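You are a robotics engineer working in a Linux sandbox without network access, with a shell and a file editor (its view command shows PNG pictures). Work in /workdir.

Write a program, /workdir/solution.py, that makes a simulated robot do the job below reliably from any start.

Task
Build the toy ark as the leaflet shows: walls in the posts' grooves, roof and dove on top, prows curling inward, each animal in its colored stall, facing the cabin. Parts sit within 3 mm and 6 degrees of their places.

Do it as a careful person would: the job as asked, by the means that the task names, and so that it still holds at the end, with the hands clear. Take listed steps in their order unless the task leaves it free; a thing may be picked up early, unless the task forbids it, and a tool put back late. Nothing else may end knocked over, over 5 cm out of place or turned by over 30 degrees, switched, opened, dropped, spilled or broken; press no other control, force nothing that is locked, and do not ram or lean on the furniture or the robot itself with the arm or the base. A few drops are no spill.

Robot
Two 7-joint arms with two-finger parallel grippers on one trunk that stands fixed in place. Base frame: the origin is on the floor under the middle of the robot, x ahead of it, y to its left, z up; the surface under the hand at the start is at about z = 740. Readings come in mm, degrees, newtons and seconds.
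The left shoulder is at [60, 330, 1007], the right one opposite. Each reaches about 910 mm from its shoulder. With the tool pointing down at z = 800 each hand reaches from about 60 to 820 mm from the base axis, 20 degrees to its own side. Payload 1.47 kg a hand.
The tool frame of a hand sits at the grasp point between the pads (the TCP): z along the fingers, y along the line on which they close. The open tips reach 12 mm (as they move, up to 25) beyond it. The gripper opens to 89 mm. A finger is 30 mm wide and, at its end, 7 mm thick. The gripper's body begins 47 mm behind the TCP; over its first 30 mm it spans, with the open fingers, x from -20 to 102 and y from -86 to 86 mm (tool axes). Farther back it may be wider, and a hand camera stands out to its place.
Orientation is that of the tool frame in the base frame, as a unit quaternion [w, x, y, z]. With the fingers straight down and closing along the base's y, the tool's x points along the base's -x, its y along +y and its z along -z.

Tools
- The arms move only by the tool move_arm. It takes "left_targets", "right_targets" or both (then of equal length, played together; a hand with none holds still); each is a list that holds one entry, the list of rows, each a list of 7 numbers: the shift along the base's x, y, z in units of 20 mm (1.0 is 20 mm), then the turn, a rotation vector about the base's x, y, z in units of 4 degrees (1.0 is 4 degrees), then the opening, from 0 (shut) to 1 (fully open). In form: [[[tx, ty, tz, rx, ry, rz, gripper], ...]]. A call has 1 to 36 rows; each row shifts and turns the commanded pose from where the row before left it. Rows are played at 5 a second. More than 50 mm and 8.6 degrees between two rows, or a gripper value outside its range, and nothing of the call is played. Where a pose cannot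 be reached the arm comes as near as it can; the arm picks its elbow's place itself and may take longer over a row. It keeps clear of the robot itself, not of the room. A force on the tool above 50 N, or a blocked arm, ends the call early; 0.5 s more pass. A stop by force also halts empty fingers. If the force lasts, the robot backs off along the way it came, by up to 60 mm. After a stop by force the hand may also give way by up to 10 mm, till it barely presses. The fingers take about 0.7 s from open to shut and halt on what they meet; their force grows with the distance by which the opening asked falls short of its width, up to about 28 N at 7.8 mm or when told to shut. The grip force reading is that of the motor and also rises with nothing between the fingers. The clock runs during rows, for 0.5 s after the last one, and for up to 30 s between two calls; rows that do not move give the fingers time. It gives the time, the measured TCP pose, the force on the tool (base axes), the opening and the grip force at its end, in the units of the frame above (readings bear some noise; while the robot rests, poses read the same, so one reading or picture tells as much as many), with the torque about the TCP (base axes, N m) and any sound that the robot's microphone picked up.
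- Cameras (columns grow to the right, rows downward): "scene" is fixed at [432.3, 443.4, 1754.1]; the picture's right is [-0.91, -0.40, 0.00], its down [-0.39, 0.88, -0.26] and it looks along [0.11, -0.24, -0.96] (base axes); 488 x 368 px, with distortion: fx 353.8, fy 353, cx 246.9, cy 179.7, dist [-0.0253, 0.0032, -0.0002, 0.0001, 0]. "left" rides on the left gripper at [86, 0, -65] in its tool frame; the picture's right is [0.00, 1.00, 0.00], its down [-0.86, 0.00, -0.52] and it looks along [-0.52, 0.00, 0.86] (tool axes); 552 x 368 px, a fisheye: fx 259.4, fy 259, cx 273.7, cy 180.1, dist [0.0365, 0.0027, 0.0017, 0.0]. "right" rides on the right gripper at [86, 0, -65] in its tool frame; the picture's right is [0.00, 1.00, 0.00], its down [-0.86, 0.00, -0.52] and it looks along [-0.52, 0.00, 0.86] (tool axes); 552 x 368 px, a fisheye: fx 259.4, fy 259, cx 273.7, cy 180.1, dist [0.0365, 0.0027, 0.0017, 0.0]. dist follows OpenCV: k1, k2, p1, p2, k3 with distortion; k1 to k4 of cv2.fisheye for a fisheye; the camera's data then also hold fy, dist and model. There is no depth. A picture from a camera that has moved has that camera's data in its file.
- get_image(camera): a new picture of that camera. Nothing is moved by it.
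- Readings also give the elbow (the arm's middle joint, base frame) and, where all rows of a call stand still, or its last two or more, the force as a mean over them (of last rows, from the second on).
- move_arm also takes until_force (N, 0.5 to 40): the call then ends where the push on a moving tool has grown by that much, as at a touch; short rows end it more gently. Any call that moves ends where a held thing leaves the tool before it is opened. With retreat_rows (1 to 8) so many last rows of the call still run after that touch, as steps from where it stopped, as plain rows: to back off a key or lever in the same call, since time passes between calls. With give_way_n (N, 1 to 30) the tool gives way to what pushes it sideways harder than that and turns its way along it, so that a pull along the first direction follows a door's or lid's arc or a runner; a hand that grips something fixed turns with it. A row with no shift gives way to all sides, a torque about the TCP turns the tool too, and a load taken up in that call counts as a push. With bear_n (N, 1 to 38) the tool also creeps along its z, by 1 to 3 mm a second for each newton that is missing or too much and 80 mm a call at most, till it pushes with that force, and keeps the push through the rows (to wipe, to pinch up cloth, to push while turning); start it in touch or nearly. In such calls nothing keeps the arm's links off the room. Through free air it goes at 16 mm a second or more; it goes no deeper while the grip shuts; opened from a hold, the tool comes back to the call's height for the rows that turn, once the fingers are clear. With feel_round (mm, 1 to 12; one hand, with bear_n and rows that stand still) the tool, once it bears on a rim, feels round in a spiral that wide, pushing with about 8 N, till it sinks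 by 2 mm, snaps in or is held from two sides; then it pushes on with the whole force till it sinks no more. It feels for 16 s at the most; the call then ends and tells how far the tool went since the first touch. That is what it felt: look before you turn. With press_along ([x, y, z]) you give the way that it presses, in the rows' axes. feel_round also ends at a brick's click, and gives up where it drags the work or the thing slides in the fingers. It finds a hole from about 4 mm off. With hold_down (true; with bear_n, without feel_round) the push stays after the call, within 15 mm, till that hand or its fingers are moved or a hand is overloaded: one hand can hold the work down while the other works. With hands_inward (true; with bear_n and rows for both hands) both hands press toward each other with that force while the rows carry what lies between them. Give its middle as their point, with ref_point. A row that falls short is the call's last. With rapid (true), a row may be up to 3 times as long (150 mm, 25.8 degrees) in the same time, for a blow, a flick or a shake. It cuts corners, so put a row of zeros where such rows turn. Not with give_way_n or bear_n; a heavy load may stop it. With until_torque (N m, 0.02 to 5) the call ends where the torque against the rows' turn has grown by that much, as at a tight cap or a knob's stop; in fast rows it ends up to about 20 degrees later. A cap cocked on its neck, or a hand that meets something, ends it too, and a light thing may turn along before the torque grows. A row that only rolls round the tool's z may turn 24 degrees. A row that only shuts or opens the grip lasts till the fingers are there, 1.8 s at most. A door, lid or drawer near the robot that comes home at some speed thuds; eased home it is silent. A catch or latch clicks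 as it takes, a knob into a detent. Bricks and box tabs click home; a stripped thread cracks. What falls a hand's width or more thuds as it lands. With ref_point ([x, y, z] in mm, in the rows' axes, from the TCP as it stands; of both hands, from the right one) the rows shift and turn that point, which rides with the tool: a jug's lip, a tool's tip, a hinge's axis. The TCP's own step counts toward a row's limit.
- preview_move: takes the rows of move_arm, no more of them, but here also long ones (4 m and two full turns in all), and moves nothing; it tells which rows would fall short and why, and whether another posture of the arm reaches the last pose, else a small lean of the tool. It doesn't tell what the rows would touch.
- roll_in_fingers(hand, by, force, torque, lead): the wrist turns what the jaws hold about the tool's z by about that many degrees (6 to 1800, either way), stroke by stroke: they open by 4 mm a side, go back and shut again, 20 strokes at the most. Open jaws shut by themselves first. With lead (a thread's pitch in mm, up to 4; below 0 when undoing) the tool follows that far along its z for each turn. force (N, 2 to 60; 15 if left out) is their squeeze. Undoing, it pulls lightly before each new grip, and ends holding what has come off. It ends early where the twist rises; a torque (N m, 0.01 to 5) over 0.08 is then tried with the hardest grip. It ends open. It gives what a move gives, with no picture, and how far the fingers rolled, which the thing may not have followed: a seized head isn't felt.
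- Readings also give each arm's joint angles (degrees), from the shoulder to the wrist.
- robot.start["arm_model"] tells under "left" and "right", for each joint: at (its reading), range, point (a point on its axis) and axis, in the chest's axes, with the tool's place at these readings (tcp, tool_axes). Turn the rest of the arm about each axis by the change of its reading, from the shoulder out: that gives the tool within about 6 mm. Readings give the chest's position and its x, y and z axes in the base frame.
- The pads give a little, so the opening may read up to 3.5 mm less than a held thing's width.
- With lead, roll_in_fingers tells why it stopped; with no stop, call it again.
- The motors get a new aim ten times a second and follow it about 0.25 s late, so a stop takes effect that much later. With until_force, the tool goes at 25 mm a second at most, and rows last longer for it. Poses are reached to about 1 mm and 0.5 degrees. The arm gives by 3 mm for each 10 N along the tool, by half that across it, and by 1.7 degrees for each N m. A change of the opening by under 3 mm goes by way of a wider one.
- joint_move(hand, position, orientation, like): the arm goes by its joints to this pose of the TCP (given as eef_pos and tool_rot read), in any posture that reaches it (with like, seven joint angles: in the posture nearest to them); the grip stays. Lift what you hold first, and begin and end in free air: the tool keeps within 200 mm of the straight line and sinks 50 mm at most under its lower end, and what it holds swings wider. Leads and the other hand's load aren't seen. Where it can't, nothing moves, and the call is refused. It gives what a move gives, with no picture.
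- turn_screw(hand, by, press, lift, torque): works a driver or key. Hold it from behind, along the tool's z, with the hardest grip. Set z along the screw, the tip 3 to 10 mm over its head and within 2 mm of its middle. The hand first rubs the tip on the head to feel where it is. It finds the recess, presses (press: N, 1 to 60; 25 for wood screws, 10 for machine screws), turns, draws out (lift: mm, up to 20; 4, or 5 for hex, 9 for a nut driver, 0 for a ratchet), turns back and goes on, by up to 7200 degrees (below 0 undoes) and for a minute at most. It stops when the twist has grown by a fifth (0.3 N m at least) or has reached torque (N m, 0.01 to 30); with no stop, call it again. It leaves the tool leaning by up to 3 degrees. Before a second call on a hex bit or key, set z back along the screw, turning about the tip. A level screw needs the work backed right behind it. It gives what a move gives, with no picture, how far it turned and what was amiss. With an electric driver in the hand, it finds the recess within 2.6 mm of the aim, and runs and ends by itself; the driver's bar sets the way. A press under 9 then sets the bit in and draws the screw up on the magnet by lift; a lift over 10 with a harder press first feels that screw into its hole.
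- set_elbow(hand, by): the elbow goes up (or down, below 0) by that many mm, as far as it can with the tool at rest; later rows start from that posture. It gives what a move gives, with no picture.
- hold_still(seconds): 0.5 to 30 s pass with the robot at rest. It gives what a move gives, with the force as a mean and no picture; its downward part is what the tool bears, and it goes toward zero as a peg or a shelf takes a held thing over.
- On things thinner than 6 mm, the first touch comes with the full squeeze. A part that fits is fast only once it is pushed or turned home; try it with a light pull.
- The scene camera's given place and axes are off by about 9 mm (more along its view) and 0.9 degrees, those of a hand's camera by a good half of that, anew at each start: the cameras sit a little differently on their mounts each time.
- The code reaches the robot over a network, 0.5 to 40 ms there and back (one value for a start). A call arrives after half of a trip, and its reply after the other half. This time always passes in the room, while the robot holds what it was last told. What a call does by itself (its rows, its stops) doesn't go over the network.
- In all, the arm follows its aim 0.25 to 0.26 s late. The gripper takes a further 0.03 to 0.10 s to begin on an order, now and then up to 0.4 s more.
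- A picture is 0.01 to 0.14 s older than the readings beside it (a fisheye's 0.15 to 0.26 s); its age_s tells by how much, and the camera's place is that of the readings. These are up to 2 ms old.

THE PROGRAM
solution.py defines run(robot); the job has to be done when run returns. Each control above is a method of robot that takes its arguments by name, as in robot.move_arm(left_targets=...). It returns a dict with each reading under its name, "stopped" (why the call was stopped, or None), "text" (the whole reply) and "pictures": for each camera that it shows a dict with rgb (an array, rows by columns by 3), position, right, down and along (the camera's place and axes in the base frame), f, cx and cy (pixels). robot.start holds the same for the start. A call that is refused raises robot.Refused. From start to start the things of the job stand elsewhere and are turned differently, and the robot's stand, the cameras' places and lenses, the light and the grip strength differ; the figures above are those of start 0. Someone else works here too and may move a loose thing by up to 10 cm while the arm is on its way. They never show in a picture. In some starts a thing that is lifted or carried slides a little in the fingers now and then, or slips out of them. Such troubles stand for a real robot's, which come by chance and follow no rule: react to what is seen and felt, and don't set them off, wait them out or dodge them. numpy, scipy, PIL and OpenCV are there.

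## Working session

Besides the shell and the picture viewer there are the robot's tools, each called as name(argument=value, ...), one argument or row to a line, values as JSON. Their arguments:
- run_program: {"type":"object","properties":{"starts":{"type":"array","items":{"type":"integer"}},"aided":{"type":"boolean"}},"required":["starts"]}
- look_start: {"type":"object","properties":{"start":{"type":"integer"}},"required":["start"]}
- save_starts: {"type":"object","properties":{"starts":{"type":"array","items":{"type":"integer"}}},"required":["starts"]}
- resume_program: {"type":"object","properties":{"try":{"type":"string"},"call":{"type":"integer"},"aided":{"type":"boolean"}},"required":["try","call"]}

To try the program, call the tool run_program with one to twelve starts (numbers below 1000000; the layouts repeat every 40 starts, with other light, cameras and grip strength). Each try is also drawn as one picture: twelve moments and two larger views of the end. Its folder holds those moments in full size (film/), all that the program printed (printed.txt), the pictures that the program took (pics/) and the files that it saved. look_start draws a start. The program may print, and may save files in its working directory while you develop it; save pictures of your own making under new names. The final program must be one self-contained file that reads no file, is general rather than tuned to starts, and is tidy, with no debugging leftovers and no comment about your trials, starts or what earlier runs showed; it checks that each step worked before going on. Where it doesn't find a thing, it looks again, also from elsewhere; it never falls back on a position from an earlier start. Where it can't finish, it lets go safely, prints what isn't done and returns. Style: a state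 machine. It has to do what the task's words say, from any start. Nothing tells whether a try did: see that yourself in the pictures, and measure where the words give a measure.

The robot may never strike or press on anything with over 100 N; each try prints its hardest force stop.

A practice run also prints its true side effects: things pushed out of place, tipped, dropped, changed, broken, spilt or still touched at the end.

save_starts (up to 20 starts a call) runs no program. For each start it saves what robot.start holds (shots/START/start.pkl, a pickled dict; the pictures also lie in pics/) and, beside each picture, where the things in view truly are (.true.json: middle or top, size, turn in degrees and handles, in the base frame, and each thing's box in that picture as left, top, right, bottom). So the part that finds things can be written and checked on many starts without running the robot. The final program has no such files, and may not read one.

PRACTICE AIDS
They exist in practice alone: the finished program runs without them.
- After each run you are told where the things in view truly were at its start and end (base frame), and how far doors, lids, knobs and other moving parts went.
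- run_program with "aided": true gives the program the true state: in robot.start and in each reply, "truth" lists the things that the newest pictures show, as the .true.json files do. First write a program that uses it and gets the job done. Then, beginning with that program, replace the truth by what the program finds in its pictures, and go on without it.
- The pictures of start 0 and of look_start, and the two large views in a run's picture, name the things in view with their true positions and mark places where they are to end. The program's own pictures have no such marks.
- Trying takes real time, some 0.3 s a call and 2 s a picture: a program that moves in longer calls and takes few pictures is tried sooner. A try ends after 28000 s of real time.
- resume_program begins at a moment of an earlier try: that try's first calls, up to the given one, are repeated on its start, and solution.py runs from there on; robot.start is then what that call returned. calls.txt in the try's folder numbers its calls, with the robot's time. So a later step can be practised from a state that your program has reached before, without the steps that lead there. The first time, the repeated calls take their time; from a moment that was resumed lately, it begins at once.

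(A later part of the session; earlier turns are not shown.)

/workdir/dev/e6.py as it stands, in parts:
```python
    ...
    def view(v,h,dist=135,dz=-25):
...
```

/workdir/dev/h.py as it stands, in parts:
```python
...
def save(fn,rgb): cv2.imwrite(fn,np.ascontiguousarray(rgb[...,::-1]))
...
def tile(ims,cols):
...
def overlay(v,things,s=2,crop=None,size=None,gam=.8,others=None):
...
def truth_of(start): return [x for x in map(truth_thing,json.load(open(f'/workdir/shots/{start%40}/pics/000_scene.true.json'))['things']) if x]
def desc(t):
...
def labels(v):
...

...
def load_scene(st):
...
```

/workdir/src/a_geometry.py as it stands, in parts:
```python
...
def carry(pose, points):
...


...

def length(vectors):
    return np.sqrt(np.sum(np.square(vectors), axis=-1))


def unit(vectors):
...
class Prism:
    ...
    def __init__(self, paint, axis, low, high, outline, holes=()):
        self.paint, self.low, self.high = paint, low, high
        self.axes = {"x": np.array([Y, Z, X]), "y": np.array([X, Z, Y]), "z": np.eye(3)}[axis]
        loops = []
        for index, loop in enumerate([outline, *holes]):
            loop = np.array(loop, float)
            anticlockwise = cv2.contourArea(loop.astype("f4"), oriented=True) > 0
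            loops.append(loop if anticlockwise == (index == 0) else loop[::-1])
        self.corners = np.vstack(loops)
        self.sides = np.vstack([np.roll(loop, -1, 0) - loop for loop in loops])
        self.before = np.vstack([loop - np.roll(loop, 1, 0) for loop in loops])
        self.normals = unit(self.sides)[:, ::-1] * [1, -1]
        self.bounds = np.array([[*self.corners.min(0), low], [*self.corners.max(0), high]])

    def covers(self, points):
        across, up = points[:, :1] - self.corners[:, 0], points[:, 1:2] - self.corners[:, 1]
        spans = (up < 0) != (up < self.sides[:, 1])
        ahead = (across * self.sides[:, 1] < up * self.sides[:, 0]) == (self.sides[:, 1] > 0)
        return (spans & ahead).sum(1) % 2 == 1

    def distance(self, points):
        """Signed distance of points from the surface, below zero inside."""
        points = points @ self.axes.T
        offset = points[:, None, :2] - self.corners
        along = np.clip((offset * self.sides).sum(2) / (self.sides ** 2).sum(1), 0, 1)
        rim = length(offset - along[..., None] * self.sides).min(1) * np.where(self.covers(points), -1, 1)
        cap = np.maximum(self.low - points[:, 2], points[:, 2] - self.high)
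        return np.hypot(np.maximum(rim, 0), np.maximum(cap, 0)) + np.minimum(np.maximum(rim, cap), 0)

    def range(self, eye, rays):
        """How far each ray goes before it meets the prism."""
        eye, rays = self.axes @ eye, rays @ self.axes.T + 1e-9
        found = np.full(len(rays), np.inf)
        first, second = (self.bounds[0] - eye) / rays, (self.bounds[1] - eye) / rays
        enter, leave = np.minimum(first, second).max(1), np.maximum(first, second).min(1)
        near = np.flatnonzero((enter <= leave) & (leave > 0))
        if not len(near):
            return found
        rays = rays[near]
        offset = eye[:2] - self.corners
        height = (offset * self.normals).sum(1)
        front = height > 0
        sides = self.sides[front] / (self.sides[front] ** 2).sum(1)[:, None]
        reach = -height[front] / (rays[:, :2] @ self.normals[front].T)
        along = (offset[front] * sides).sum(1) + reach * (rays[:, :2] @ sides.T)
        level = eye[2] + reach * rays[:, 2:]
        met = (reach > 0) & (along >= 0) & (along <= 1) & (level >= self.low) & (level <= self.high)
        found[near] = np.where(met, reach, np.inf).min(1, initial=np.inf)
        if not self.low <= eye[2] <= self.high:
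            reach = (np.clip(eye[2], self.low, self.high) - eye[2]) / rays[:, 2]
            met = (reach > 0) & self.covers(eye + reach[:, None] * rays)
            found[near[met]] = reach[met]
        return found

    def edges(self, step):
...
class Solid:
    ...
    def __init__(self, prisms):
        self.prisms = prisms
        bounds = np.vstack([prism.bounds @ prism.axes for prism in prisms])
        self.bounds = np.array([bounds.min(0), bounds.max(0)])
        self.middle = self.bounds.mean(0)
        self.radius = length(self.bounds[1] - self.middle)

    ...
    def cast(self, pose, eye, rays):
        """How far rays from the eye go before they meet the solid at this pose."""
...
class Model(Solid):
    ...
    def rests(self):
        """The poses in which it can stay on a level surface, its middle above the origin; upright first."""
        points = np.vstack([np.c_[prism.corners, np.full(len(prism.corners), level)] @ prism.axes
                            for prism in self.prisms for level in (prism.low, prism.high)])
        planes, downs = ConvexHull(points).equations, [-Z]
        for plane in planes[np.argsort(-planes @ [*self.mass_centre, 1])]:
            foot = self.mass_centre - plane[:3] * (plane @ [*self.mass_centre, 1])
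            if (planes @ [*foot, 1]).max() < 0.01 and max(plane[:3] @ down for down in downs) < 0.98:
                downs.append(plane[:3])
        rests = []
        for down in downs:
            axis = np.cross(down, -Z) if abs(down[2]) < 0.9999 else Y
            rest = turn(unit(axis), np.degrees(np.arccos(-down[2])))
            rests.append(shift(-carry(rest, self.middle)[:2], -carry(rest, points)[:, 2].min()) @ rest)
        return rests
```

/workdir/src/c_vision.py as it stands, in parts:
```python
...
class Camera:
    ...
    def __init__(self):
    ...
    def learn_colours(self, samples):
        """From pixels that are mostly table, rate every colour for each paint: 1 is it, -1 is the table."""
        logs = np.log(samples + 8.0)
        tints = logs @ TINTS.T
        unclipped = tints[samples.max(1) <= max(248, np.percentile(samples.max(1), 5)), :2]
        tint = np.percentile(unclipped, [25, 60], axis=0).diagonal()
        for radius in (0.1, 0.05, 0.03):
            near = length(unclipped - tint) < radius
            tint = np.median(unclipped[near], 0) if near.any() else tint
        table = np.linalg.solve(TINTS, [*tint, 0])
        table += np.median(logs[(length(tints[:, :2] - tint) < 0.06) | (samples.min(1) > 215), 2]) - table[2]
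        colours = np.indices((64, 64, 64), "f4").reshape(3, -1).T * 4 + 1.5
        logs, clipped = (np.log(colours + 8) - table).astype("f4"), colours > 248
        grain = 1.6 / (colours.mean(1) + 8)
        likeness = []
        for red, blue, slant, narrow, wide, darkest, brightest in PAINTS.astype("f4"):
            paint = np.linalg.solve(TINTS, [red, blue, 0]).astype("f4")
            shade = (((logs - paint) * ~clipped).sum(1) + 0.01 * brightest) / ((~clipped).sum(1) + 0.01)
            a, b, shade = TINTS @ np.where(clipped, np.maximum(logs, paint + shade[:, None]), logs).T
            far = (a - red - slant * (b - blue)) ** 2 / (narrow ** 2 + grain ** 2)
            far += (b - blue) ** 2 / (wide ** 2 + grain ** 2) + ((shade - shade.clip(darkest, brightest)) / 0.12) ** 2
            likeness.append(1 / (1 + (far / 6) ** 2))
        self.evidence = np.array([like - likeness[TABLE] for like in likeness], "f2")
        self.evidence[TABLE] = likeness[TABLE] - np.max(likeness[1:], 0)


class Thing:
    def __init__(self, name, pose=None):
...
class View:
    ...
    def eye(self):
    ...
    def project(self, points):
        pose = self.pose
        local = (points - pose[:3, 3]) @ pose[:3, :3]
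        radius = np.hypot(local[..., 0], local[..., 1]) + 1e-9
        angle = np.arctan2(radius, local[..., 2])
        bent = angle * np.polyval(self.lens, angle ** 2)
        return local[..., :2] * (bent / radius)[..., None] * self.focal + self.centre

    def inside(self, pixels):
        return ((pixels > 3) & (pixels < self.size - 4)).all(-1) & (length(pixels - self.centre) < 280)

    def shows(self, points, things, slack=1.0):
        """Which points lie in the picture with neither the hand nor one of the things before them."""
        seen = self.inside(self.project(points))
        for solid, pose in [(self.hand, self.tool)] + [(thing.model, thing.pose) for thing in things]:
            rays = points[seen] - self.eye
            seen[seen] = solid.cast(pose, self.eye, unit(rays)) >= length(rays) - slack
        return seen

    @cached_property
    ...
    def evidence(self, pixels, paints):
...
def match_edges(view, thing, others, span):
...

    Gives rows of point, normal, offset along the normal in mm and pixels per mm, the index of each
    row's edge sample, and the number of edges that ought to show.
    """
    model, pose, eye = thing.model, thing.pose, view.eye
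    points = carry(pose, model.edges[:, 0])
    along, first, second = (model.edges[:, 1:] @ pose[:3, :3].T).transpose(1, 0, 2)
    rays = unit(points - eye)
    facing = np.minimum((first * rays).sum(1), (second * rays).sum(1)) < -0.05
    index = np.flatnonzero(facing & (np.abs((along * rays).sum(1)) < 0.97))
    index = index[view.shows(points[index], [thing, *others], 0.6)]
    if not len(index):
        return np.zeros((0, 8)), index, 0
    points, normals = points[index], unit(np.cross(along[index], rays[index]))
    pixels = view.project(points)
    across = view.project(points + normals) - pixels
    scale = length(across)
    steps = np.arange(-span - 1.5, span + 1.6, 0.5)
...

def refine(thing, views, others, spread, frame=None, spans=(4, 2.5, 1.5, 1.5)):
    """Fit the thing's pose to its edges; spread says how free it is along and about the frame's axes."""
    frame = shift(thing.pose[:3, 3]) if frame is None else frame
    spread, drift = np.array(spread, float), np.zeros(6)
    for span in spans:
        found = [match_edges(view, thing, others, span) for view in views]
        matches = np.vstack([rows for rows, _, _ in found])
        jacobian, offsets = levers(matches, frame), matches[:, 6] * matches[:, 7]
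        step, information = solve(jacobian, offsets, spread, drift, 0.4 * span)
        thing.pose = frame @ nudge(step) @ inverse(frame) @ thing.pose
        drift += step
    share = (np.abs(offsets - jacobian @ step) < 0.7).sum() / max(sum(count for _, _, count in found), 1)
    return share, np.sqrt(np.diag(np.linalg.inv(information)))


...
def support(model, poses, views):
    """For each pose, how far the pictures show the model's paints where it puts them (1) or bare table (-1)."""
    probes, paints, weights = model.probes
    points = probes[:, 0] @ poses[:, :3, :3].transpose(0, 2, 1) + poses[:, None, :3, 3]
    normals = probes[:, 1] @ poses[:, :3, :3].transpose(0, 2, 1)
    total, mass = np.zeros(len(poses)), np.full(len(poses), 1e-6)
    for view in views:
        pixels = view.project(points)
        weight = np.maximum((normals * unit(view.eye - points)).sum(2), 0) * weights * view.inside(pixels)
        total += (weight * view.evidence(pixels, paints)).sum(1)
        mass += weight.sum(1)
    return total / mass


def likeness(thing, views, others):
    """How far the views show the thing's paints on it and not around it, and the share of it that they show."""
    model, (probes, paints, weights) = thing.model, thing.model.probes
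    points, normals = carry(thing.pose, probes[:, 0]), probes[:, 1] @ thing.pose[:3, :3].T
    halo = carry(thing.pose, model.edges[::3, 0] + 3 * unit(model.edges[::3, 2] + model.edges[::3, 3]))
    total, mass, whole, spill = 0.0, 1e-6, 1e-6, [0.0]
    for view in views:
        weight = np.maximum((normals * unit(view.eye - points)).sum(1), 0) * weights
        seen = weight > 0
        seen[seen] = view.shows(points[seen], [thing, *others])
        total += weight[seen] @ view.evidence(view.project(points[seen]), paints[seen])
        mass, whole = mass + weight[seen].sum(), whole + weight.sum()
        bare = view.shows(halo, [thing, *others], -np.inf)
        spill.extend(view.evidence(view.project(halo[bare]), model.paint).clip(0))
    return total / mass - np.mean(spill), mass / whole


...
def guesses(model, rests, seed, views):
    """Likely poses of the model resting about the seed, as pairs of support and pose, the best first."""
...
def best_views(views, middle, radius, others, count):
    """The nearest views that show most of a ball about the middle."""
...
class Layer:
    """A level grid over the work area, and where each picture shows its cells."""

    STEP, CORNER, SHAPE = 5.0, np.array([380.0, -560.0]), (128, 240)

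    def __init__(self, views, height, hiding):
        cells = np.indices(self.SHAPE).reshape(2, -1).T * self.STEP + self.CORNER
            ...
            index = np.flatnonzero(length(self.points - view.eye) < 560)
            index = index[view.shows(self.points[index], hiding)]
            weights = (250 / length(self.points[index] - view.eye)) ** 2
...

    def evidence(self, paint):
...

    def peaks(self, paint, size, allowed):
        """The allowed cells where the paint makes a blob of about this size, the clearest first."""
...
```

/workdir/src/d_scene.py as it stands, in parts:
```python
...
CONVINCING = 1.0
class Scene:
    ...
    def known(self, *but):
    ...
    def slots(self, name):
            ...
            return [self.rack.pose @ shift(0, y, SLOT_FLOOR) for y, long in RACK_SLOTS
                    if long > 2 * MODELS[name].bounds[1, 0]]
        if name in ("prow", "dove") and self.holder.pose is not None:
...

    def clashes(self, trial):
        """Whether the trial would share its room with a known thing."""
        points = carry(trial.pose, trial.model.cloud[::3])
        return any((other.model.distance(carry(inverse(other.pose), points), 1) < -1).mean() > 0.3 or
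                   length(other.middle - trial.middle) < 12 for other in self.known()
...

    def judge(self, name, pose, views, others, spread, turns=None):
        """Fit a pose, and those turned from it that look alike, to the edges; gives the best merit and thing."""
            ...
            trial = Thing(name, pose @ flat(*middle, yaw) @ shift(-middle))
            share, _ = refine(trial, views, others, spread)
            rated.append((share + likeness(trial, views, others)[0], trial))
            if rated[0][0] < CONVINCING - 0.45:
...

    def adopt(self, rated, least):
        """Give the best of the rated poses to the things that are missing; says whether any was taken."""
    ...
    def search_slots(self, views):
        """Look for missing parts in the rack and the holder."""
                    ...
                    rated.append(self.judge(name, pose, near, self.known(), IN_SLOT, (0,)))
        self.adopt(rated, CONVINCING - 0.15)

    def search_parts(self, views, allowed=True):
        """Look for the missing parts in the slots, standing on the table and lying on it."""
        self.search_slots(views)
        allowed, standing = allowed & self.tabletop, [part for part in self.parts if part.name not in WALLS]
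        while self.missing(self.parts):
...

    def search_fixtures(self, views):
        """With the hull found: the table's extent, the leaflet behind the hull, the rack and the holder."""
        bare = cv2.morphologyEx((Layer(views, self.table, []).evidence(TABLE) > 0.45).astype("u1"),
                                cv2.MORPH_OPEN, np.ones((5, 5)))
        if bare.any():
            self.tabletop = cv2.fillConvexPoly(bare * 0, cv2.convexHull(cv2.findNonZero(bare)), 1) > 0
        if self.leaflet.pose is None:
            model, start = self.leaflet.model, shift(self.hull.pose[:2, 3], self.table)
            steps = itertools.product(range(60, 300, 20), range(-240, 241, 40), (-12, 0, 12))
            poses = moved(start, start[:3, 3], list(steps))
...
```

```bash
cd /workdir; cat dev/e11.py; python - <<'E'
import re
p='src/a_geometry.py'; s=open(p).read()
s=s.replace('''    return np.sqrt(np.sum(np.square(vectors), axis=-1))''','''    return np.sqrt(np.einsum("...i,...i", vectors, vectors))''')
s=s.replace('''        eye, rays = self.axes @ eye, rays @ self.axes.T + 1e-9
        found = np.full(len(rays), np.inf)
        first, second = (self.bounds[0] - eye) / rays, (self.bounds[1] - eye) / rays
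        enter, leave = np.minimum(first, second).max(1), np.maximum(first, second).min(1)
        near = np.flatnonzero((enter <= leave) & (leave > 0))
        if not len(near):
            return found
        rays = rays[near]
        offset = eye[:2] - self.corners
        height = (offset * self.normals).sum(1)
        front = height > 0
        sides = self.sides[front] / (self.sides[front] ** 2).sum(1)[:, None]
        reach = -height[front] / (rays[:, :2] @ self.normals[front].T)
        along = (offset[front] * sides).sum(1) + reach * (rays[:, :2] @ sides.T)
        level = eye[2] + reach * rays[:, 2:]
        met = (reach > 0) & (along >= 0) & (along <= 1) & (level >= self.low) & (level <= self.high)
        found[near] = np.where(met, reach, np.inf).min(1, initial=np.inf)
        if not self.low <= eye[2] <= self.high:
            reach = (np.clip(eye[2], self.low, self.high) - eye[2]) / rays[:, 2]
            met = (reach > 0) & self.covers(eye + reach[:, None] * rays)
            found[near[met]] = reach[met]
        return found
''','''        found, eye, rays = np.full(len(rays), np.inf), self.axes @ eye, self.axes @ rays.T + 1e-9
        first, second = (self.bounds - eye)[..., None] / rays
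        enter, leave = np.minimum(first, second).max(0), np.maximum(first, second).min(0)
        near = np.flatnonzero((enter <= leave) & (leave > 0))
        if self.is_box or not len(near):
            found[near] = enter[near]
            return found
        rays, offset = rays[:, near], eye[:2] - self.corners
        height = dot(offset, self.normals)
        front = height > 0
        reach = -height[front, None] / (self.normals[front] @ rays[:2])
        along = dot(offset, self.shares)[front, None] + reach * (self.shares[front] @ rays[:2])
        level = eye[2] + reach * rays[2]
        met = (reach > 0) & (along >= 0) & (along <= 1) & (level >= self.low) & (level <= self.high)
        found[near] = np.where(met, reach, np.inf).min(0, initial=np.inf)
        if not self.low <= eye[2] <= self.high:
            reach = (min(max(eye[2], self.low), self.high) - eye[2]) / rays[2]
            met = (reach > 0) & self.covers(eye + (reach * rays).T)
            found[near[met]] = reach[met]
        return found
''')
s=s.replace('''def length(vectors):
    return np.sqrt(np.einsum("...i,...i", vectors, vectors))''','''def dot(first, second):
    return np.einsum("...i,...i", first, second)


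def length(vectors):
    return np.sqrt(dot(vectors, vectors))''')
s=s.replace('''        self.bounds = np.array([[*self.corners.min(0), low], [*self.corners.max(0), high]])
''','''        self.shares = self.sides / dot(self.sides, self.sides)[:, None]
        self.bounds = np.array([[*self.corners.min(0), low], [*self.corners.max(0), high]])
        self.is_box = len(self.corners) == 4 and not self.sides.prod(1).any()
''')
s=s.replace('''        across, up = points[:, :1] - self.corners[:, 0], points[:, 1:2] - self.corners[:, 1]
        spans = (up < 0) != (up < self.sides[:, 1])
        ahead = (across * self.sides[:, 1] < up * self.sides[:, 0]) == (self.sides[:, 1] > 0)
        return (spans & ahead).sum(1) % 2 == 1
''','''        across, up = points[:, 0] - self.corners[:, :1], points[:, 1] - self.corners[:, 1:]
        run, rise = self.sides.T[..., None]
        return np.logical_xor.reduce(((up < 0) != (up < rise)) & ((across * rise < up * run) == (rise > 0)))
''')
s=s.replace('''        along = np.clip((offset * self.sides).sum(2) / (self.sides ** 2).sum(1), 0, 1)
''','''        along = np.clip(dot(offset, self.shares), 0, 1)
''')
s=s.replace('''        bounds = np.vstack([prism.bounds @ prism.axes for prism in prisms])
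        self.bounds = np.array([bounds.min(0), bounds.max(0)])
''','''        self.corners = np.vstack([np.c_[prism.corners, np.full(len(prism.corners), level)] @ prism.axes
                                  for prism in prisms for level in (prism.low, prism.high)])
        self.bounds = np.array([self.corners.min(0), self.corners.max(0)])
''')
s=s.replace('''        points = np.vstack([np.c_[prism.corners, np.full(len(prism.corners), level)] @ prism.axes
                            for prism in self.prisms for level in (prism.low, prism.high)])
        planes, downs = ConvexHull(points).equations, [-Z]''','''        planes, downs = ConvexHull(self.corners).equations, [-Z]''')
s=s.replace("-carry(rest, points)[:, 2].min())","-carry(rest, self.corners)[:, 2].min())")
open(p,'w').write(s)
p='src/c_vision.py'; s=open(p).read()
s=s.replace('''        return ((pixels > 3) & (pixels < self.size - 4)).all(-1) & (length(pixels - self.centre) < 280)''','''        framed = np.abs(pixels - self.size / 2) < self.size / 2 - 4
        return framed[..., 0] & framed[..., 1] & (length(pixels - self.centre) < 280)''')
s=s.replace('''        seen = self.inside(self.project(points))
        for solid, pose in [(self.hand, self.tool)] + [(thing.model, thing.pose) for thing in things]:
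            rays = points[seen] - self.eye
            seen[seen] = solid.cast(pose, self.eye, unit(rays)) >= length(rays) - slack
        return seen
''','''        seen, eye = self.inside(self.project(points)), self.eye
        rays, ranges = unit(points[seen] - eye), self.hand.cast(self.tool, eye, unit(points[seen] - eye))
        for thing in things:
            ranges = np.minimum(ranges, thing.model.cast(thing.pose, eye, rays))
        seen[seen] = ranges >= length(points[seen] - eye) - slack
        return seen
''')
s=s.replace("np.minimum((first * rays).sum(1), (second * rays).sum(1))","np.minimum(dot(first, rays), dot(second, rays))").replace("np.abs((along * rays).sum(1))","np.abs(dot(along, rays))")
s=s.replace("np.maximum((normals * unit(view.eye - points)).sum(2), 0)","np.maximum(dot(normals, unit(view.eye - points)), 0)").replace("np.maximum((normals * unit(view.eye - points)).sum(1), 0)","np.maximum(dot(normals, unit(view.eye - points)), 0)")
s=s.replace("        bent = angle * np.polyval(self.lens, angle ** 2)\n","        bent = angle * np.polyval(self.lens, angle * angle)\n")
open(p,'w').write(s)
E
export OMP_NUM_THREADS=1 OPENBLAS_NUM_THREADS=1; python -m cProfile -s tottime /tmp/t8.py 0 | head -30
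```

```text
def run(robot):
    A={s:Arm2(robot,s) for s in ('left','right')}; L,R=A['left'],A['right']
    f=open('log.txt','w',buffering=1)
    def log(*a): print(*a,file=f)
    R.jump([330,-520,1080],down(180)); a=L
    P=np.array([640,100,930.]); Rg=down(175); a.jump(P,Rg); C=np.zeros(6)
    def rows(rs,**k):
        rs=np.array(rs,float).reshape(-1,6); C[:]+=rs.sum(0)
        o=robot.move_arm(left_targets=[[[*map(float,r[:3]/20),*map(float,r[3:]/4),1.] for r in rs]],**k); a.take(o)
        return np.r_[a.p-P,Rot.from_matrix(a.R@Rg.T).as_rotvec(degrees=True)]-C
    def show(tag,e): log(tag,e,a.o['left_joint angles'])
    for v in ([0,0,8,0,0,0],[4,4,8,1,1,1],[2,2,4,.6,.6,.6]):
        v=np.array(v,float)
        for k in range(5): show('rep%s'%v[[0,2]],rows([v,0*v]+[-v/4]*4))
    for k in range(4): show('slow',rows([[0,0,6,0,0,0],[0]*6]+[[0,0,-.5,0,0,0]]*12))
    for k in range(4): show('uf',rows([[0,0,6,0,0,0],[0]*6]+[[0,0,-1.5,0,0,0]]*4,until_force=5))
    for ax in (0,1):
        for sg in (1,-1):
            for k in range(7): show('step%d %d'%(ax,sg),rows(np.eye(6)[ax]*.3*sg))
    for k in range(3): show('zero',rows([[0]*6]*8))
    for k in range(5):
        pts=np.array([np.array([1,1,1,.3,.3,.3])*(-1)**i*2*.75**i for i in range(9)]+[np.zeros(6)]); show('dither',rows(np.diff(np.vstack([np.zeros(6),pts]),axis=0)))
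0 0.95 [ 2.  3.  8. 33.] missing ['end wall'] ['post 1.0 91', 'post 1.3 1', 'end wall 76.1 0'] 
   hul0.79 lea0.39 ful1.71 hol1.59 pos1.43 pos1.40 pos1.39 pos1.63 doo0.99 win1.10 end1.25 ele1.39 ele1.32 gir1.53 gir1.43 lio1.34 lio1.31 she1.47 she1.42 pro1.63 pro1.52 roo1.64 dov1.48
         5870029 function calls (5855422 primitive calls) in 35.685 seconds

   Ordered by: internal time

   ncalls  tottime  percall  cumtime  percall filename:lineno(function)
    81440    5.868    0.000    9.914    0.000 a_geometry.py:101(range)
    17225    3.716    0.000    4.872    0.000 c_vision.py:82(project)
    52772    1.952    0.000   13.939    0.000 a_geometry.py:180(cast)
    96238    1.849    0.000    1.849    0.000 {built-in method numpy._core._multiarray_umath.c_einsum}
   211868    1.470    0.000    1.470    0.000 {method 'reduce' of 'numpy.ufunc' objects}
    11139    1.390    0.000    1.971    0.000 c_vision.py:90(inside)
     2380    1.262    0.001   11.397    0.005 c_vision.py:116(match_edges)
     7319    1.103    0.000    2.279    0.000 c_vision.py:107(evidence)
     1300    1.038    0.001    9.369    0.007 c_vision.py:208(support)
     8236    0.919    0.000    0.983    0.000 a_geometry.py:87(covers)
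     5174    0.852    0.000   16.581    0.003 c_vision.py:94(shows)
    17225    0.759    0.000    1.026    0.000 _polynomial_impl.py:711(polyval)
    41226    0.720    0.000    1.877    0.000 a_geometry.py:55(unit)
        2    0.673    0.336    1.056    0.528 c_vision.py:28(learn_colours)
    59054    0.615    0.000    0.653    0.000 a_geometry.py:34(carry)
    96238    0.530    0.000    2.657    0.000 a_geometry.py:47(dot)
   135790    0.499    0.000    0.837    0.000 numeric.py:324(full)
     8111    0.499    0.000    0.499    0.000 _methods.py:98(_clip)
     2390    0.473    0.000    0.473    0.000 {remap}
   136769    0.435    0.000    1.637    0.000 numeric.py:680(flatnonzero)
    26458    0.367    0.000    0.367    0.000 {built-in method numpy.array}
    65400    0.338    0.000    2.179    0.000 a_geometry.py:51(length)
    38034    0.332    0.000    0.332    0.000 {method 'astype' of 'numpy.ndarray' objects}
```

```bash
cd /workdir; grep -l -i "drag" dev/*.py; cat dev/e9.py | head -50; python - <<'E'
p='src/d_scene.py'; s=open(p).read()
s=s.replace('''                    if long > 2 * MODELS[name].bounds[1, 0]]''','''                    if (long < 80) == (name == "end wall")]''')
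s=s.replace('''        points = carry(trial.pose, trial.model.cloud[::3])
''','''        points = carry(trial.pose, 0.8 * trial.model.cloud[::3] + 0.2 * trial.model.middle)
''')
s=s.replace('''            share, _ = refine(trial, views, others, spread)
''','''            share, _ = refine(trial, views, others, spread, spans=COARSE if trial.model.radius > 80 else FINE)
''')
s=s.replace('''        self.adopt(rated, CONVINCING - 0.15)
''','''        return self.adopt(rated, CONVINCING - 0.2)
''')
s=s.replace('''        self.search_slots(views)
        allowed,''','''        while self.search_slots(views):
            pass
        allowed,''')
s=s.replace('''        bare = cv2.morphologyEx((Layer(views, self.table, []).evidence(TABLE) > 0.45).astype("u1"),
                                cv2.MORPH_OPEN, np.ones((5, 5)))
        if bare.any():
            self.tabletop = cv2.fillConvexPoly(bare * 0, cv2.convexHull(cv2.findNonZero(bare)), 1) > 0
''','''        bare = cv2.morphologyEx((Layer(views, self.table, []).evidence(TABLE) > 0.45).astype("u1"),
                                cv2.MORPH_OPEN, np.ones((5, 5)))
        if bare.any():
            left, top, wide, high = cv2.boundingRect(bare)
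            self.tabletop[:] = False
            self.tabletop[max(top - 2, 0):, max(left - 2, 0):left + wide + 2] = True
''')
open(p,'w').write(s)
p='src/c_vision.py'; s=open(p).read()
s=s.replace('''def refine(thing, views, others, spread, frame=None, spans=(4, 2.5, 1.5, 1.5)):''','''FINE, COARSE = (4, 2.5, 1.5, 1.5), (10, 8, 6, 4, 2.5, 1.5, 1.5)


def refine(thing, views, others, spread, frame=None, spans=FINE):''')
open(p,'w').write(s)
E
export OMP_NUM_THREADS=1 OPENBLAS_NUM_THREADS=1; (python /tmp/t8.py 0 1 3 7 > /tmp/o1 2>&1 &  python /tmp/t8.py 11 22 30 32 > /tmp/o2 2>&1; wait); cat /tmp/o1 /tmp/o2
```

```text
def Rz(a): return Rot.from_euler('z',a,degrees=True).as_matrix()
def run(robot):
    A={s:Arm2(robot,s) for s in ('left','right')}; L,R=A['left'],A['right']
    f=open('log.txt','w',buffering=1)
    def log(*a): print(*a,file=f)
    def park(a): a.jump([330,a.sg*520,1080],down(180))
    def still(a,g,n=1,**k):
        o=robot.move_arm(**{a.side+'_targets':[[[0,0,0,0,0,0,g]]*n]},**k); a.g=g; a.take(o); return o
    def truth(n): return [(t['centre'],t['yaw'],t['tilt']) for t in robot.get_image(camera='scene')['truth'] if n in t['name']]
    park(R)
    H=np.array([683.82,37.59,793.66]); hy=84.41
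    a=L
    Rg=down(65.2+90); p=np.array([464.17,281.94,740+86+0.])
    a.jump(p+[0,0,70],Rg); still(a,.4); a.go(p,Rg,step=15); still(a,0); log('w',a.o['left_gripper_width'],a.p-p,Rot.from_matrix(a.R@Rg.T).as_rotvec(degrees=True))
    # in-hand: foot in tool frame
    foot=a.R.T@(np.array([464.17,281.94,740])-a.p); foot[1]=0; up=a.R.T@[0,0,1.]; up[1]=0
    a.snap('held'); a.go(p+[0,0,140],Rg)
    S=H+Rz(hy)@[55,36,0]; Rs=down(hy+90)
    Rs=Rs@rotm(np.array([0,1.,0]),np.arctan2(up[0],-up[2])); log('up',Rs@up)
    top=S-Rs@foot
    a.jump(top+[0,0,70],Rs); a.go(top+[0,0,12],Rs,step=20); a.snap('over')
    def err(): return a.p+a.R@foot-S
    def st(tag,o): log(tag,err(),'rot',Rot.from_matrix(a.R@Rs.T).as_rotvec(degrees=True),'F',o['left_force'],'t',o['clock'],(o['stopped'] or '')[:16])
    for off in ((0,0),(.7,0),(-.7,0),(0,.7),(0,-.7),(1.3,0),(-1.3,0),(0,1.3),(0,-1.3),(2,0),(0,2),(-1.5,-1.5)):
        log('--- off',off); O=np.array([*off,0.])
        def step(z,gain,**k):
            w=Rot.from_matrix(Rs@a.R.T).as_rotvec()*gain; dR=Rot.from_rotvec(w).as_matrix()
            d=(O-err())*[gain,gain,1]+[0,0,z]-(dR-np.eye(3))@a.R@foot
            return a.go(a.cp+d,dR@a.cR,**k)
        for z,g in ((9,1),(7,.5),(5,.5),(3,.5),(1.5,.5)): st('step',step(z,g))
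        o=a.go(a.cp+[0,0,-6],a.cR,step=1.5,until_force=4); st('down',o)
        if not o['stopped']: o=a.go(a.cp+[0,0,-14],a.cR,step=3,until_force=6); st('down',o)
        a.snap('in')
        o=a.go(a.cp+[0,0,11-err()[2]],a.cR,step=5); st('out',o); a.snap('over')
0 0.94 [ 3.  4.  9. 27.] missing [] ['post 0.8 89'] 
   hul0.76 lea0.39 ful1.70 hol1.59 pos1.42 pos1.40 pos1.38 pos1.63 doo1.00 win1.09 end1.28 end1.58 ele1.39 ele1.32 gir1.52 gir1.42 lio1.34 lio1.32 she1.47 she1.42 pro1.64 pro1.52 roo1.68 dov1.49
1 0.86 [ 3.  4.  8. 47.] missing ['post', 'lion', 'sheep'] ['post 0.4 90', 'post 57.8 -24', 'sheep 353.6 -113'] 
   hul0.96 lea0.45 ful1.36 hol1.59 pos1.61 pos1.47 pos1.44 doo0.98 win1.10 end1.10 end1.16 ele1.38 ele1.21 gir1.55 gir1.41 lio1.33 she1.49 pro1.70 pro1.65 roo1.61 dov1.47
3 0.95 [ 3.  4.  8. 35.] missing [] ['post 0.2 90'] 
   hul0.87 lea0.46 ful1.69 hol1.58 pos1.69 pos1.63 pos1.53 pos1.61 doo1.24 win1.40 end1.47 end1.05 ele1.36 ele1.28 gir1.48 gir1.41 lio1.29 lio1.28 she1.46 she1.43 pro1.65 pro1.57 roo1.64 dov1.45
7 0.96 [ 3.  5. 10. 43.] missing ['dove'] ['post 3.5 -113'] 
   hul1.07 lea0.58 ful1.73 hol1.57 pos1.73 pos1.69 pos1.62 pos1.24 doo1.26 win1.30 end1.40 end0.83 ele1.38 ele1.37 gir1.54 gir1.38 lio1.46 lio1.36 she1.48 she1.46 pro1.69 pro1.61 roo1.73
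11 0.96 [ 3.  4.  8. 35.] missing [] ['post 0.1 90', 'post 0.7 90', 'post 0.5 91'] 
   hul0.94 lea0.59 ful1.71 hol1.57 pos1.59 pos1.45 pos1.37 pos1.29 doo1.26 win1.35 end1.41 end1.01 ele1.41 ele1.39 gir1.52 gir1.50 lio1.46 lio1.40 she1.49 she1.44 pro1.67 pro1.60 roo1.65 dov1.45
22 0.95 [ 3.  4.  8. 30.] missing [] [] 
   hul1.05 lea0.61 ful1.70 hol1.59 pos1.58 pos1.55 pos1.54 pos1.44 doo1.26 win1.32 end1.44 end1.06 ele1.37 ele1.34 gir1.49 gir1.47 lio1.46 lio1.34 she1.40 she1.36 pro1.63 pro1.58 roo1.55 dov1.36
30 0.92 [ 3.  4.  9. 42.] missing [] ['post 0.5 90', 'post 0.3 90'] 
   hul1.06 lea0.49 ful1.81 hol1.52 pos1.52 pos1.42 pos1.61 pos1.59 doo1.16 win1.29 end1.45 end1.33 ele1.35 ele1.19 gir1.45 gir1.38 lio1.40 lio1.32 she1.44 she1.36 pro1.59 pro1.45 roo1.48 dov1.47
32 0.94 [ 3.  5. 10. 30.] missing [] [] 
   hul1.23 lea0.59 ful1.75 hol1.58 pos1.67 pos1.64 pos1.53 pos1.41 doo1.15 win1.14 end1.37 end1.26 ele1.44 ele1.40 gir1.48 gir1.41 lio1.40 lio1.36 she1.33 she1.32 pro1.65 pro1.65 roo1.59 dov1.46
```

```bash
cd /workdir; cat > /tmp/t9.py <<'E'
exec(open('/workdir/dev/h.py').read())
st=int(sys.argv[1]); S,V=load_scene(st)
ims=[]
for i in map(int,sys.argv[2:]):
    ims+= [overlay(V[i],S.known(),1.3), cv2.resize(labels(V[i]),None,fx=1.3,fy=1.3,interpolation=0)]
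save('/workdir/view/a.png',tile(ims,2))
for t in truth_of(st): print(desc(t))
E
python /tmp/t9.py 1 0 3 13 >/dev/null
```

```text
(no output)
```

View /workdir/view/a.png

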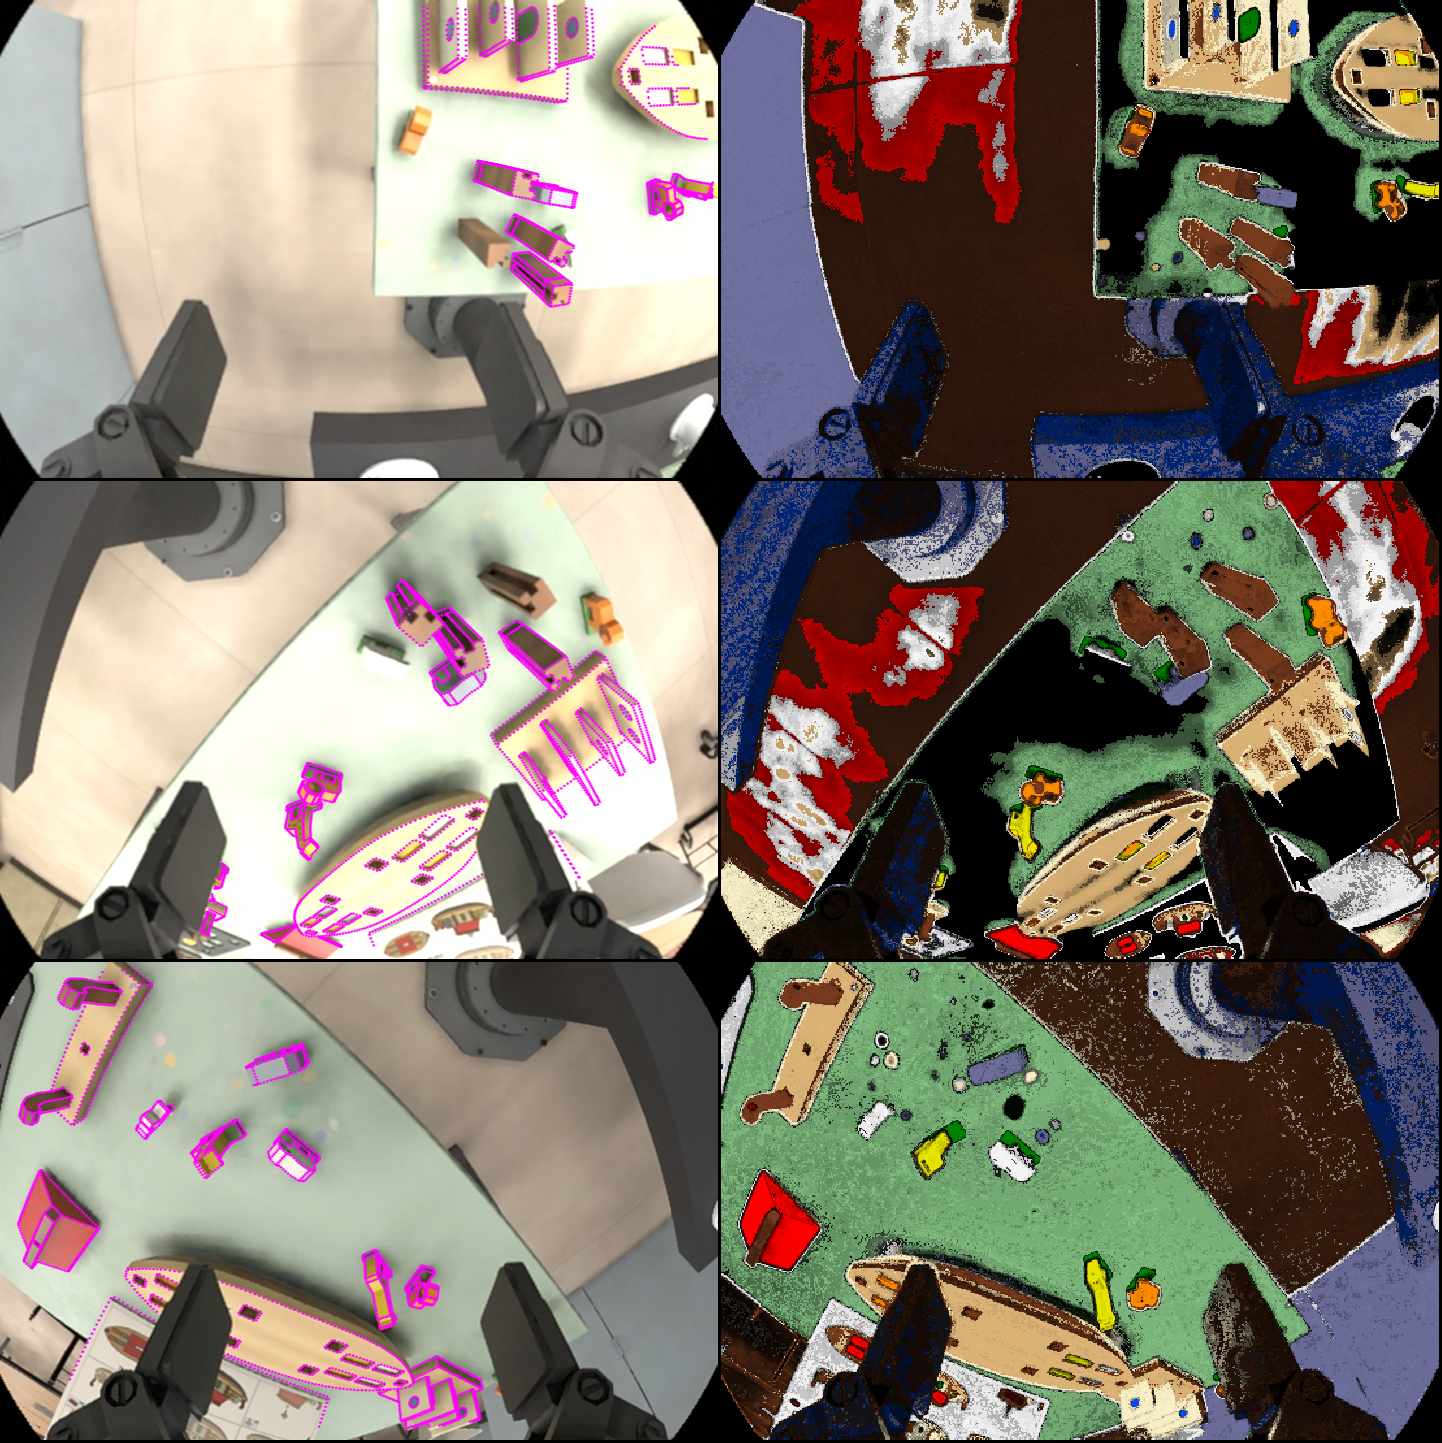

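```bash
cd /workdir; python - <<'E'
p='src/c_vision.py'; s=open(p).read()
s=s.replace("likeness[TABLE] - np.max(likeness[1:], 0)","likeness[TABLE] - np.max(likeness[1:], 0) * ~clipped.any(1)")
open(p,'w').write(s)
E
cat > /tmp/t10.py <<'E'
exec(open('/workdir/dev/h.py').read())
st=int(sys.argv[1]); S,V=load_scene(st)
ims=[]
for T in truth_of(st):
    if T.name in sys.argv[2:]:
        c=[x for x in S.known() if x.name==T.name and length(x.middle-T.middle)<20]
        if c and length(c[0].middle-T.middle)<2: continue
        oth=S.known(*c)
        near=best_views(V,T.middle,T.model.radius,oth,5)
        print(desc(T),S.judge(T.name,T.pose,near,oth,ON_LEVEL)[0],support(T.model,T.pose[None],near),[desc(x) for x in c])
        ims+=[overlay(v,S.known(),crop=T,size=270) for v in near]
save('/workdir/view/a.png',tile(ims,5))
E
python /tmp/t10.py 7 post dove
```

```text
post [456. 323. 740.] yaw -114.0 up [0. 0. 1.] 1.763609380867523 [0.89] ['post [456.21 319.47 739.85] yaw 133.0 up [ 0. -0.  1.]']
dove [ 694.31 -335.31  740.  ] yaw 66.0 up [0. 0. 1.] 1.4278640294022613 [0.56] []
```

View /workdir/view/a.png

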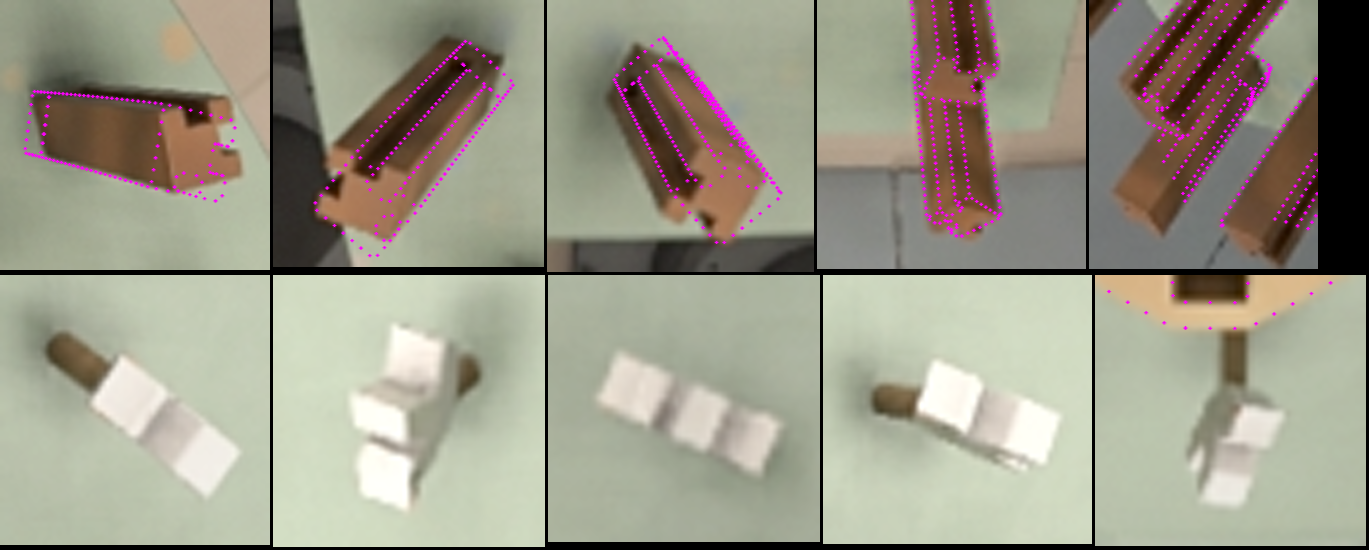

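```bash
cd /workdir; cat > /tmp/t11.py <<'E'
exec(open('/workdir/dev/h.py').read())
S,V=load_scene(7)
L=Layer(V,S.table+28,S.known()); m=MODELS['dove']
sd=L.peaks(m.paint,m.radius,S.tabletop); print(sd[:12])
for seed in sd[:6]:
    near=best_views(V,seed,m.radius,S.known(),5)
    g=guesses(m,m.rests[:1],seed-Z*28,near)
    for sc,p in g: 
        r=S.judge('dove',p,near,S.known(),ON_LEVEL); print(seed,sc,r[0],desc(r[1]),S.clashes(r[1]))
e=L.evidence(WHITE); save('/workdir/view/a.png',cv2.resize(np.dstack([(e*120+128).astype('u1')]*2+[S.tabletop.astype('u1')*100]),None,fx=4,fy=4,interpolation=0)[::-1,::-1])
E
python /tmp/t11.py
```

```text
[[ 855.   -155.    767.85]
 [ 825.    115.    767.85]
 [ 815.    205.    767.85]
 [ 900.   -170.    767.85]
 [ 845.   -105.    767.85]
 [ 830.     70.    767.85]
 [ 845.    -60.    767.85]
 [ 840.    -40.    767.85]
 [ 850.    245.    767.85]
 [ 955.    260.    767.85]
 [ 695.   -340.    767.85]
 [ 980.   -160.    767.85]]
[ 855.   -155.    767.85] 0.5780204645113641 0.9485287727523297 dove [ 859.44 -154.2   739.85] yaw -44.5 up [ 0. -0.  1.] False
[825.   115.   767.85] 0.6180695072466962 0.9145567792325637 dove [830.91 108.16 739.85] yaw 147.2 up [ 0. -0.  1.] False
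[815.   205.   767.85] 0.6533560494759122 0.4195918431377126 dove [821.92 206.6  739.85] yaw -92.1 up [-0. -0.  1.] False
[ 900.   -170.    767.85] 0.5979166977162613 -0.057416339784112175 dove [ 900.32 -164.57  739.85] yaw -34.1 up [-0.  0.  1.] False
[ 845.   -105.    767.85] 0.36889854501582814 0.6648498916015855 dove [ 848.72 -115.06  739.85] yaw -82.3 up [0. 0. 1.] False
[830.    70.   767.85] 0.5487115924724372 0.872793719697482 dove [831.49  79.25 739.85] yaw -103.4 up [ 0. -0.  1.] False
```

```bash
cd /workdir; python - <<'E'
p='src/c_vision.py'; s=open(p).read()
s=s.replace("index = index[view.shows(self.points[index], hiding)]","index = index[view.shows(self.points[index], known, -np.inf)]").replace("def __init__(self, views, height, hiding):","def __init__(self, views, height, known):")
s=s.replace('"""A level grid over the work area, and where each picture shows its cells."""','"""A level grid over the work area, and where each picture shows its cells clear of all known things."""')
open(p,'w').write(s)
E
export OMP_NUM_THREADS=1 OPENBLAS_NUM_THREADS=1; (python /tmp/t8.py 0 1 3 7 > /tmp/o1 2>&1 &  python /tmp/t8.py 11 22 30 32 > /tmp/o2 2>&1; wait); cat /tmp/o1 /tmp/o2; grep -l "stall\|drag" -r /workdir/runs/*/printed.txt /workdir/runs/*/*.txt /tmp/*.py 2>/dev/null | head; cat runs/011_start17/calls.txt | head -40
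```

```text
0 0.94 [ 2.  3.  7. 27.] missing [] ['post 0.8 89'] 
   hul0.76 lea0.39 ful1.70 hol1.59 pos1.42 pos1.40 pos1.38 pos1.63 doo1.00 win1.09 end1.28 end1.58 ele1.39 ele1.32 gir1.52 gir1.42 lio1.34 lio1.32 she1.47 she1.42 pro1.64 pro1.52 roo1.68 dov1.49
1 0.86 [ 3.  5. 10. 54.] missing ['sheep'] ['sheep 353.6 -113'] 
   hul0.96 lea0.54 ful1.36 hol1.59 pos1.61 pos1.47 pos1.36 pos1.49 doo0.98 win1.10 end1.10 end1.16 ele1.38 ele1.21 gir1.55 gir1.41 lio1.33 lio1.17 she1.49 pro1.70 pro1.65 roo1.61 dov1.47
3 0.95 [ 3.  4.  9. 38.] missing [] ['post 0.2 90'] 
   hul0.87 lea0.46 ful1.69 hol1.58 pos1.69 pos1.63 pos1.53 pos1.61 doo1.24 win1.40 end1.47 end1.05 ele1.36 ele1.28 gir1.48 gir1.41 lio1.29 lio1.28 she1.46 she1.43 pro1.65 pro1.57 roo1.64 dov1.46
7 0.96 [ 3.  4.  8. 28.] missing [] ['post 3.5 -113'] 
   hul1.07 lea0.58 ful1.73 hol1.57 pos1.73 pos1.69 pos1.62 pos1.24 doo1.26 win1.30 end1.39 end0.83 ele1.38 ele1.37 gir1.54 gir1.38 lio1.46 lio1.36 she1.48 she1.46 pro1.69 pro1.61 roo1.73 dov1.43
11 0.96 [ 3.  4.  8. 41.] missing [] ['post 0.1 90', 'post 0.7 90', 'post 0.5 91'] 
   hul0.94 lea0.59 ful1.71 hol1.57 pos1.59 pos1.45 pos1.37 pos1.29 doo1.26 win1.35 end1.41 end1.01 ele1.41 ele1.39 gir1.52 gir1.50 lio1.46 lio1.40 she1.49 she1.44 pro1.67 pro1.60 roo1.65 dov1.45
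22 0.95 [ 3.  4.  9. 33.] missing [] [] 
   hul1.05 lea0.61 ful1.70 hol1.59 pos1.58 pos1.55 pos1.54 pos1.44 doo1.26 win1.32 end1.44 end1.06 ele1.37 ele1.34 gir1.49 gir1.47 lio1.46 lio1.34 she1.40 she1.36 pro1.63 pro1.58 roo1.55 dov1.36
30 0.92 [ 4.  5. 10. 45.] missing [] ['post 0.5 90', 'post 0.3 90'] 
   hul1.06 lea0.49 ful1.81 hol1.52 pos1.52 pos1.42 pos1.61 pos1.59 doo1.16 win1.29 end1.45 end1.33 ele1.35 ele1.19 gir1.45 gir1.38 lio1.40 lio1.32 she1.44 she1.36 pro1.59 pro1.45 roo1.48 dov1.47
32 0.94 [ 3.  4.  8. 26.] missing [] [] 
   hul1.23 lea0.59 ful1.75 hol1.58 pos1.67 pos1.64 pos1.53 pos1.41 doo1.15 win1.14 end1.37 end1.26 ele1.44 ele1.40 gir1.48 gir1.41 lio1.40 lio1.36 she1.33 she1.32 pro1.65 pro1.65 roo1.61 dov1.46
/tmp/l.py
1 3.7 s joint_move
2 6.9 s joint_move
3 6.9 s get_image
4 7.9 s move_arm
5 10.7 s joint_move
6 12.4 s move_arm
7 13.4 s hold_still
8 13.5 s get_image
9 15.3 s move_arm
10 16.1 s move_arm
11 17.2 s move_arm
12 18.3 s move_arm
13 19.4 s move_arm
14 20.2 s move_arm
15 21.2 s move_arm
16 23.2 s joint_move
17 23.2 s get_image
18 24.3 s move_arm
19 27.4 s joint_move
20 28.5 s move_arm
21 29.5 s hold_still
22 29.5 s get_image
23 31.4 s move_arm
24 32.2 s move_arm
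25 33.3 s move_arm
26 34.4 s move_arm
27 35.6 s move_arm
28 36.3 s move_arm
29 37.4 s move_arm
30 40.3 s joint_move
31 40.3 s get_image
32 41.1 s move_arm
33 43.1 s joint_move
34 44.0 s move_arm
35 45.1 s hold_still
36 45.1 s get_image
37 47.0 s move_arm
38 47.7 s move_arm
39 48.9 s move_arm
40 50.0 s move_arm
```

```bash
cd /workdir; cat dev/e8.py; ls runs/011_start17 runs/010_start17; head -c 1500 runs/011_start17/log.txt
```

```text
def run(robot):
    T=robot.start['truth']; h=[t for t in T if t['name']=='ark hull'][0]; H=np.array(h['centre'],float); H[2]=794
    pickle.dump(T,open('truth.pkl','wb'))
    A={s:Arm2(robot,s) for s in ('left','right')}; L,R=A['left'],A['right']
    def park(a): a.jump([330,a.sg*520,1080],down(180))
    park(L); park(R)
    for a in (L,R):
        s=a.sg
        for x,y,z,yaw,t in ((500,400,980,180,15),(640,380,980,180,35),(560,330,960,-90*s,0),(430,170,960,-45*s,0),(520,60,980,90*s,0),(620,80,980,180,35)):
            if a.jump([x,y*s,z],tilted(yaw,0,t)): a.snap('survey')
        for off,yaw,t,z in ((90,180,0,885),(130,-90*s,0,885),(20,90*s,0,885),(60,180,30,900)):
            p=H+[0,off*s,0]; p[2]=z; sh=np.array([60,330*s,z]); d=np.linalg.norm(p-sh)
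            if d>690+3*t: p=sh+(p-sh)*(690+3*t)/d
            if a.jump(p,tilted(yaw,0,t)): a.snap('hull')
        if H[0]==681 and H[1]==-45:
            f=open(a.side+'_conv.txt','w')
            for P,Rg in (((600,s*120,930),down(90*s)),((680,s*100,900),tilted(180,0,15)),((480,s*300,930),down(170))):
                P=np.array(P,float); a.jump(P,Rg)
                def err(tag): print(tag,a.p-P,Rot.from_matrix(a.R@Rg.T).as_rotvec(degrees=True),a.o['clock'],a.o[a.side+'_joint angles'],file=f)
                def row(d,w,n=1,z=0,**k):
                    o=robot.move_arm(**{a.side+'_targets':[[[*map(float,np.array(d)/20/n),*map(float,np.array(w)/4/n),1.]]*n+[[0,0,0,0,0,0,1.]]*z]},**k); a.take(o)
                err('jump'); row([0,0,0],[0,0,0]); err('zero')
                for k in range(4):
                    row(P-a.p,Rot.from_matrix(Rg@a.R.T).as_rotvec(degrees=True)); err('corr')
                for k in range(4):
                    P=P-[0,0,4]; row([0,0,-4],[0,0,0],2,until_force=3); err('down4')
                for k in range(3):
                    row(P-a.p,Rot.from_matrix(Rg@a.R.T).as_rotvec(degrees=True)); err('corr')
                P=P-[0,0,16]; row([0,0,-16],[0,0,0],4,until_force=3); err('down16')
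                a.take(robot.hold_still(seconds=1)); err('hold')
                P=P+[.4,0,0]; row([.4,0,0],[0,0,0]); err('x.4')
                P=P+[0,.4,0]; row([0,.4,0],[0,0,0]); err('y.4')
                P=P+[-.8,0,0]; row([-.8,0,0],[0,0,0]); err('x-.8')
                P=P+[0,0,32]; row([0,0,32],[0,0,0],2); err('up32')
                a.take(robot.hold_still(seconds=1)); err('hold')
            f.close()
        park(a)
runs/010_start17:
calls.txt
film
film.png
pics
printed.txt
solution.py

runs/011_start17:
calls.txt
film
film.png
left.pkl
pics
printed.txt
right.pkl
solution.pyhead: cannot open 'runs/011_start17/log.txt' for reading: No such file or directory
```

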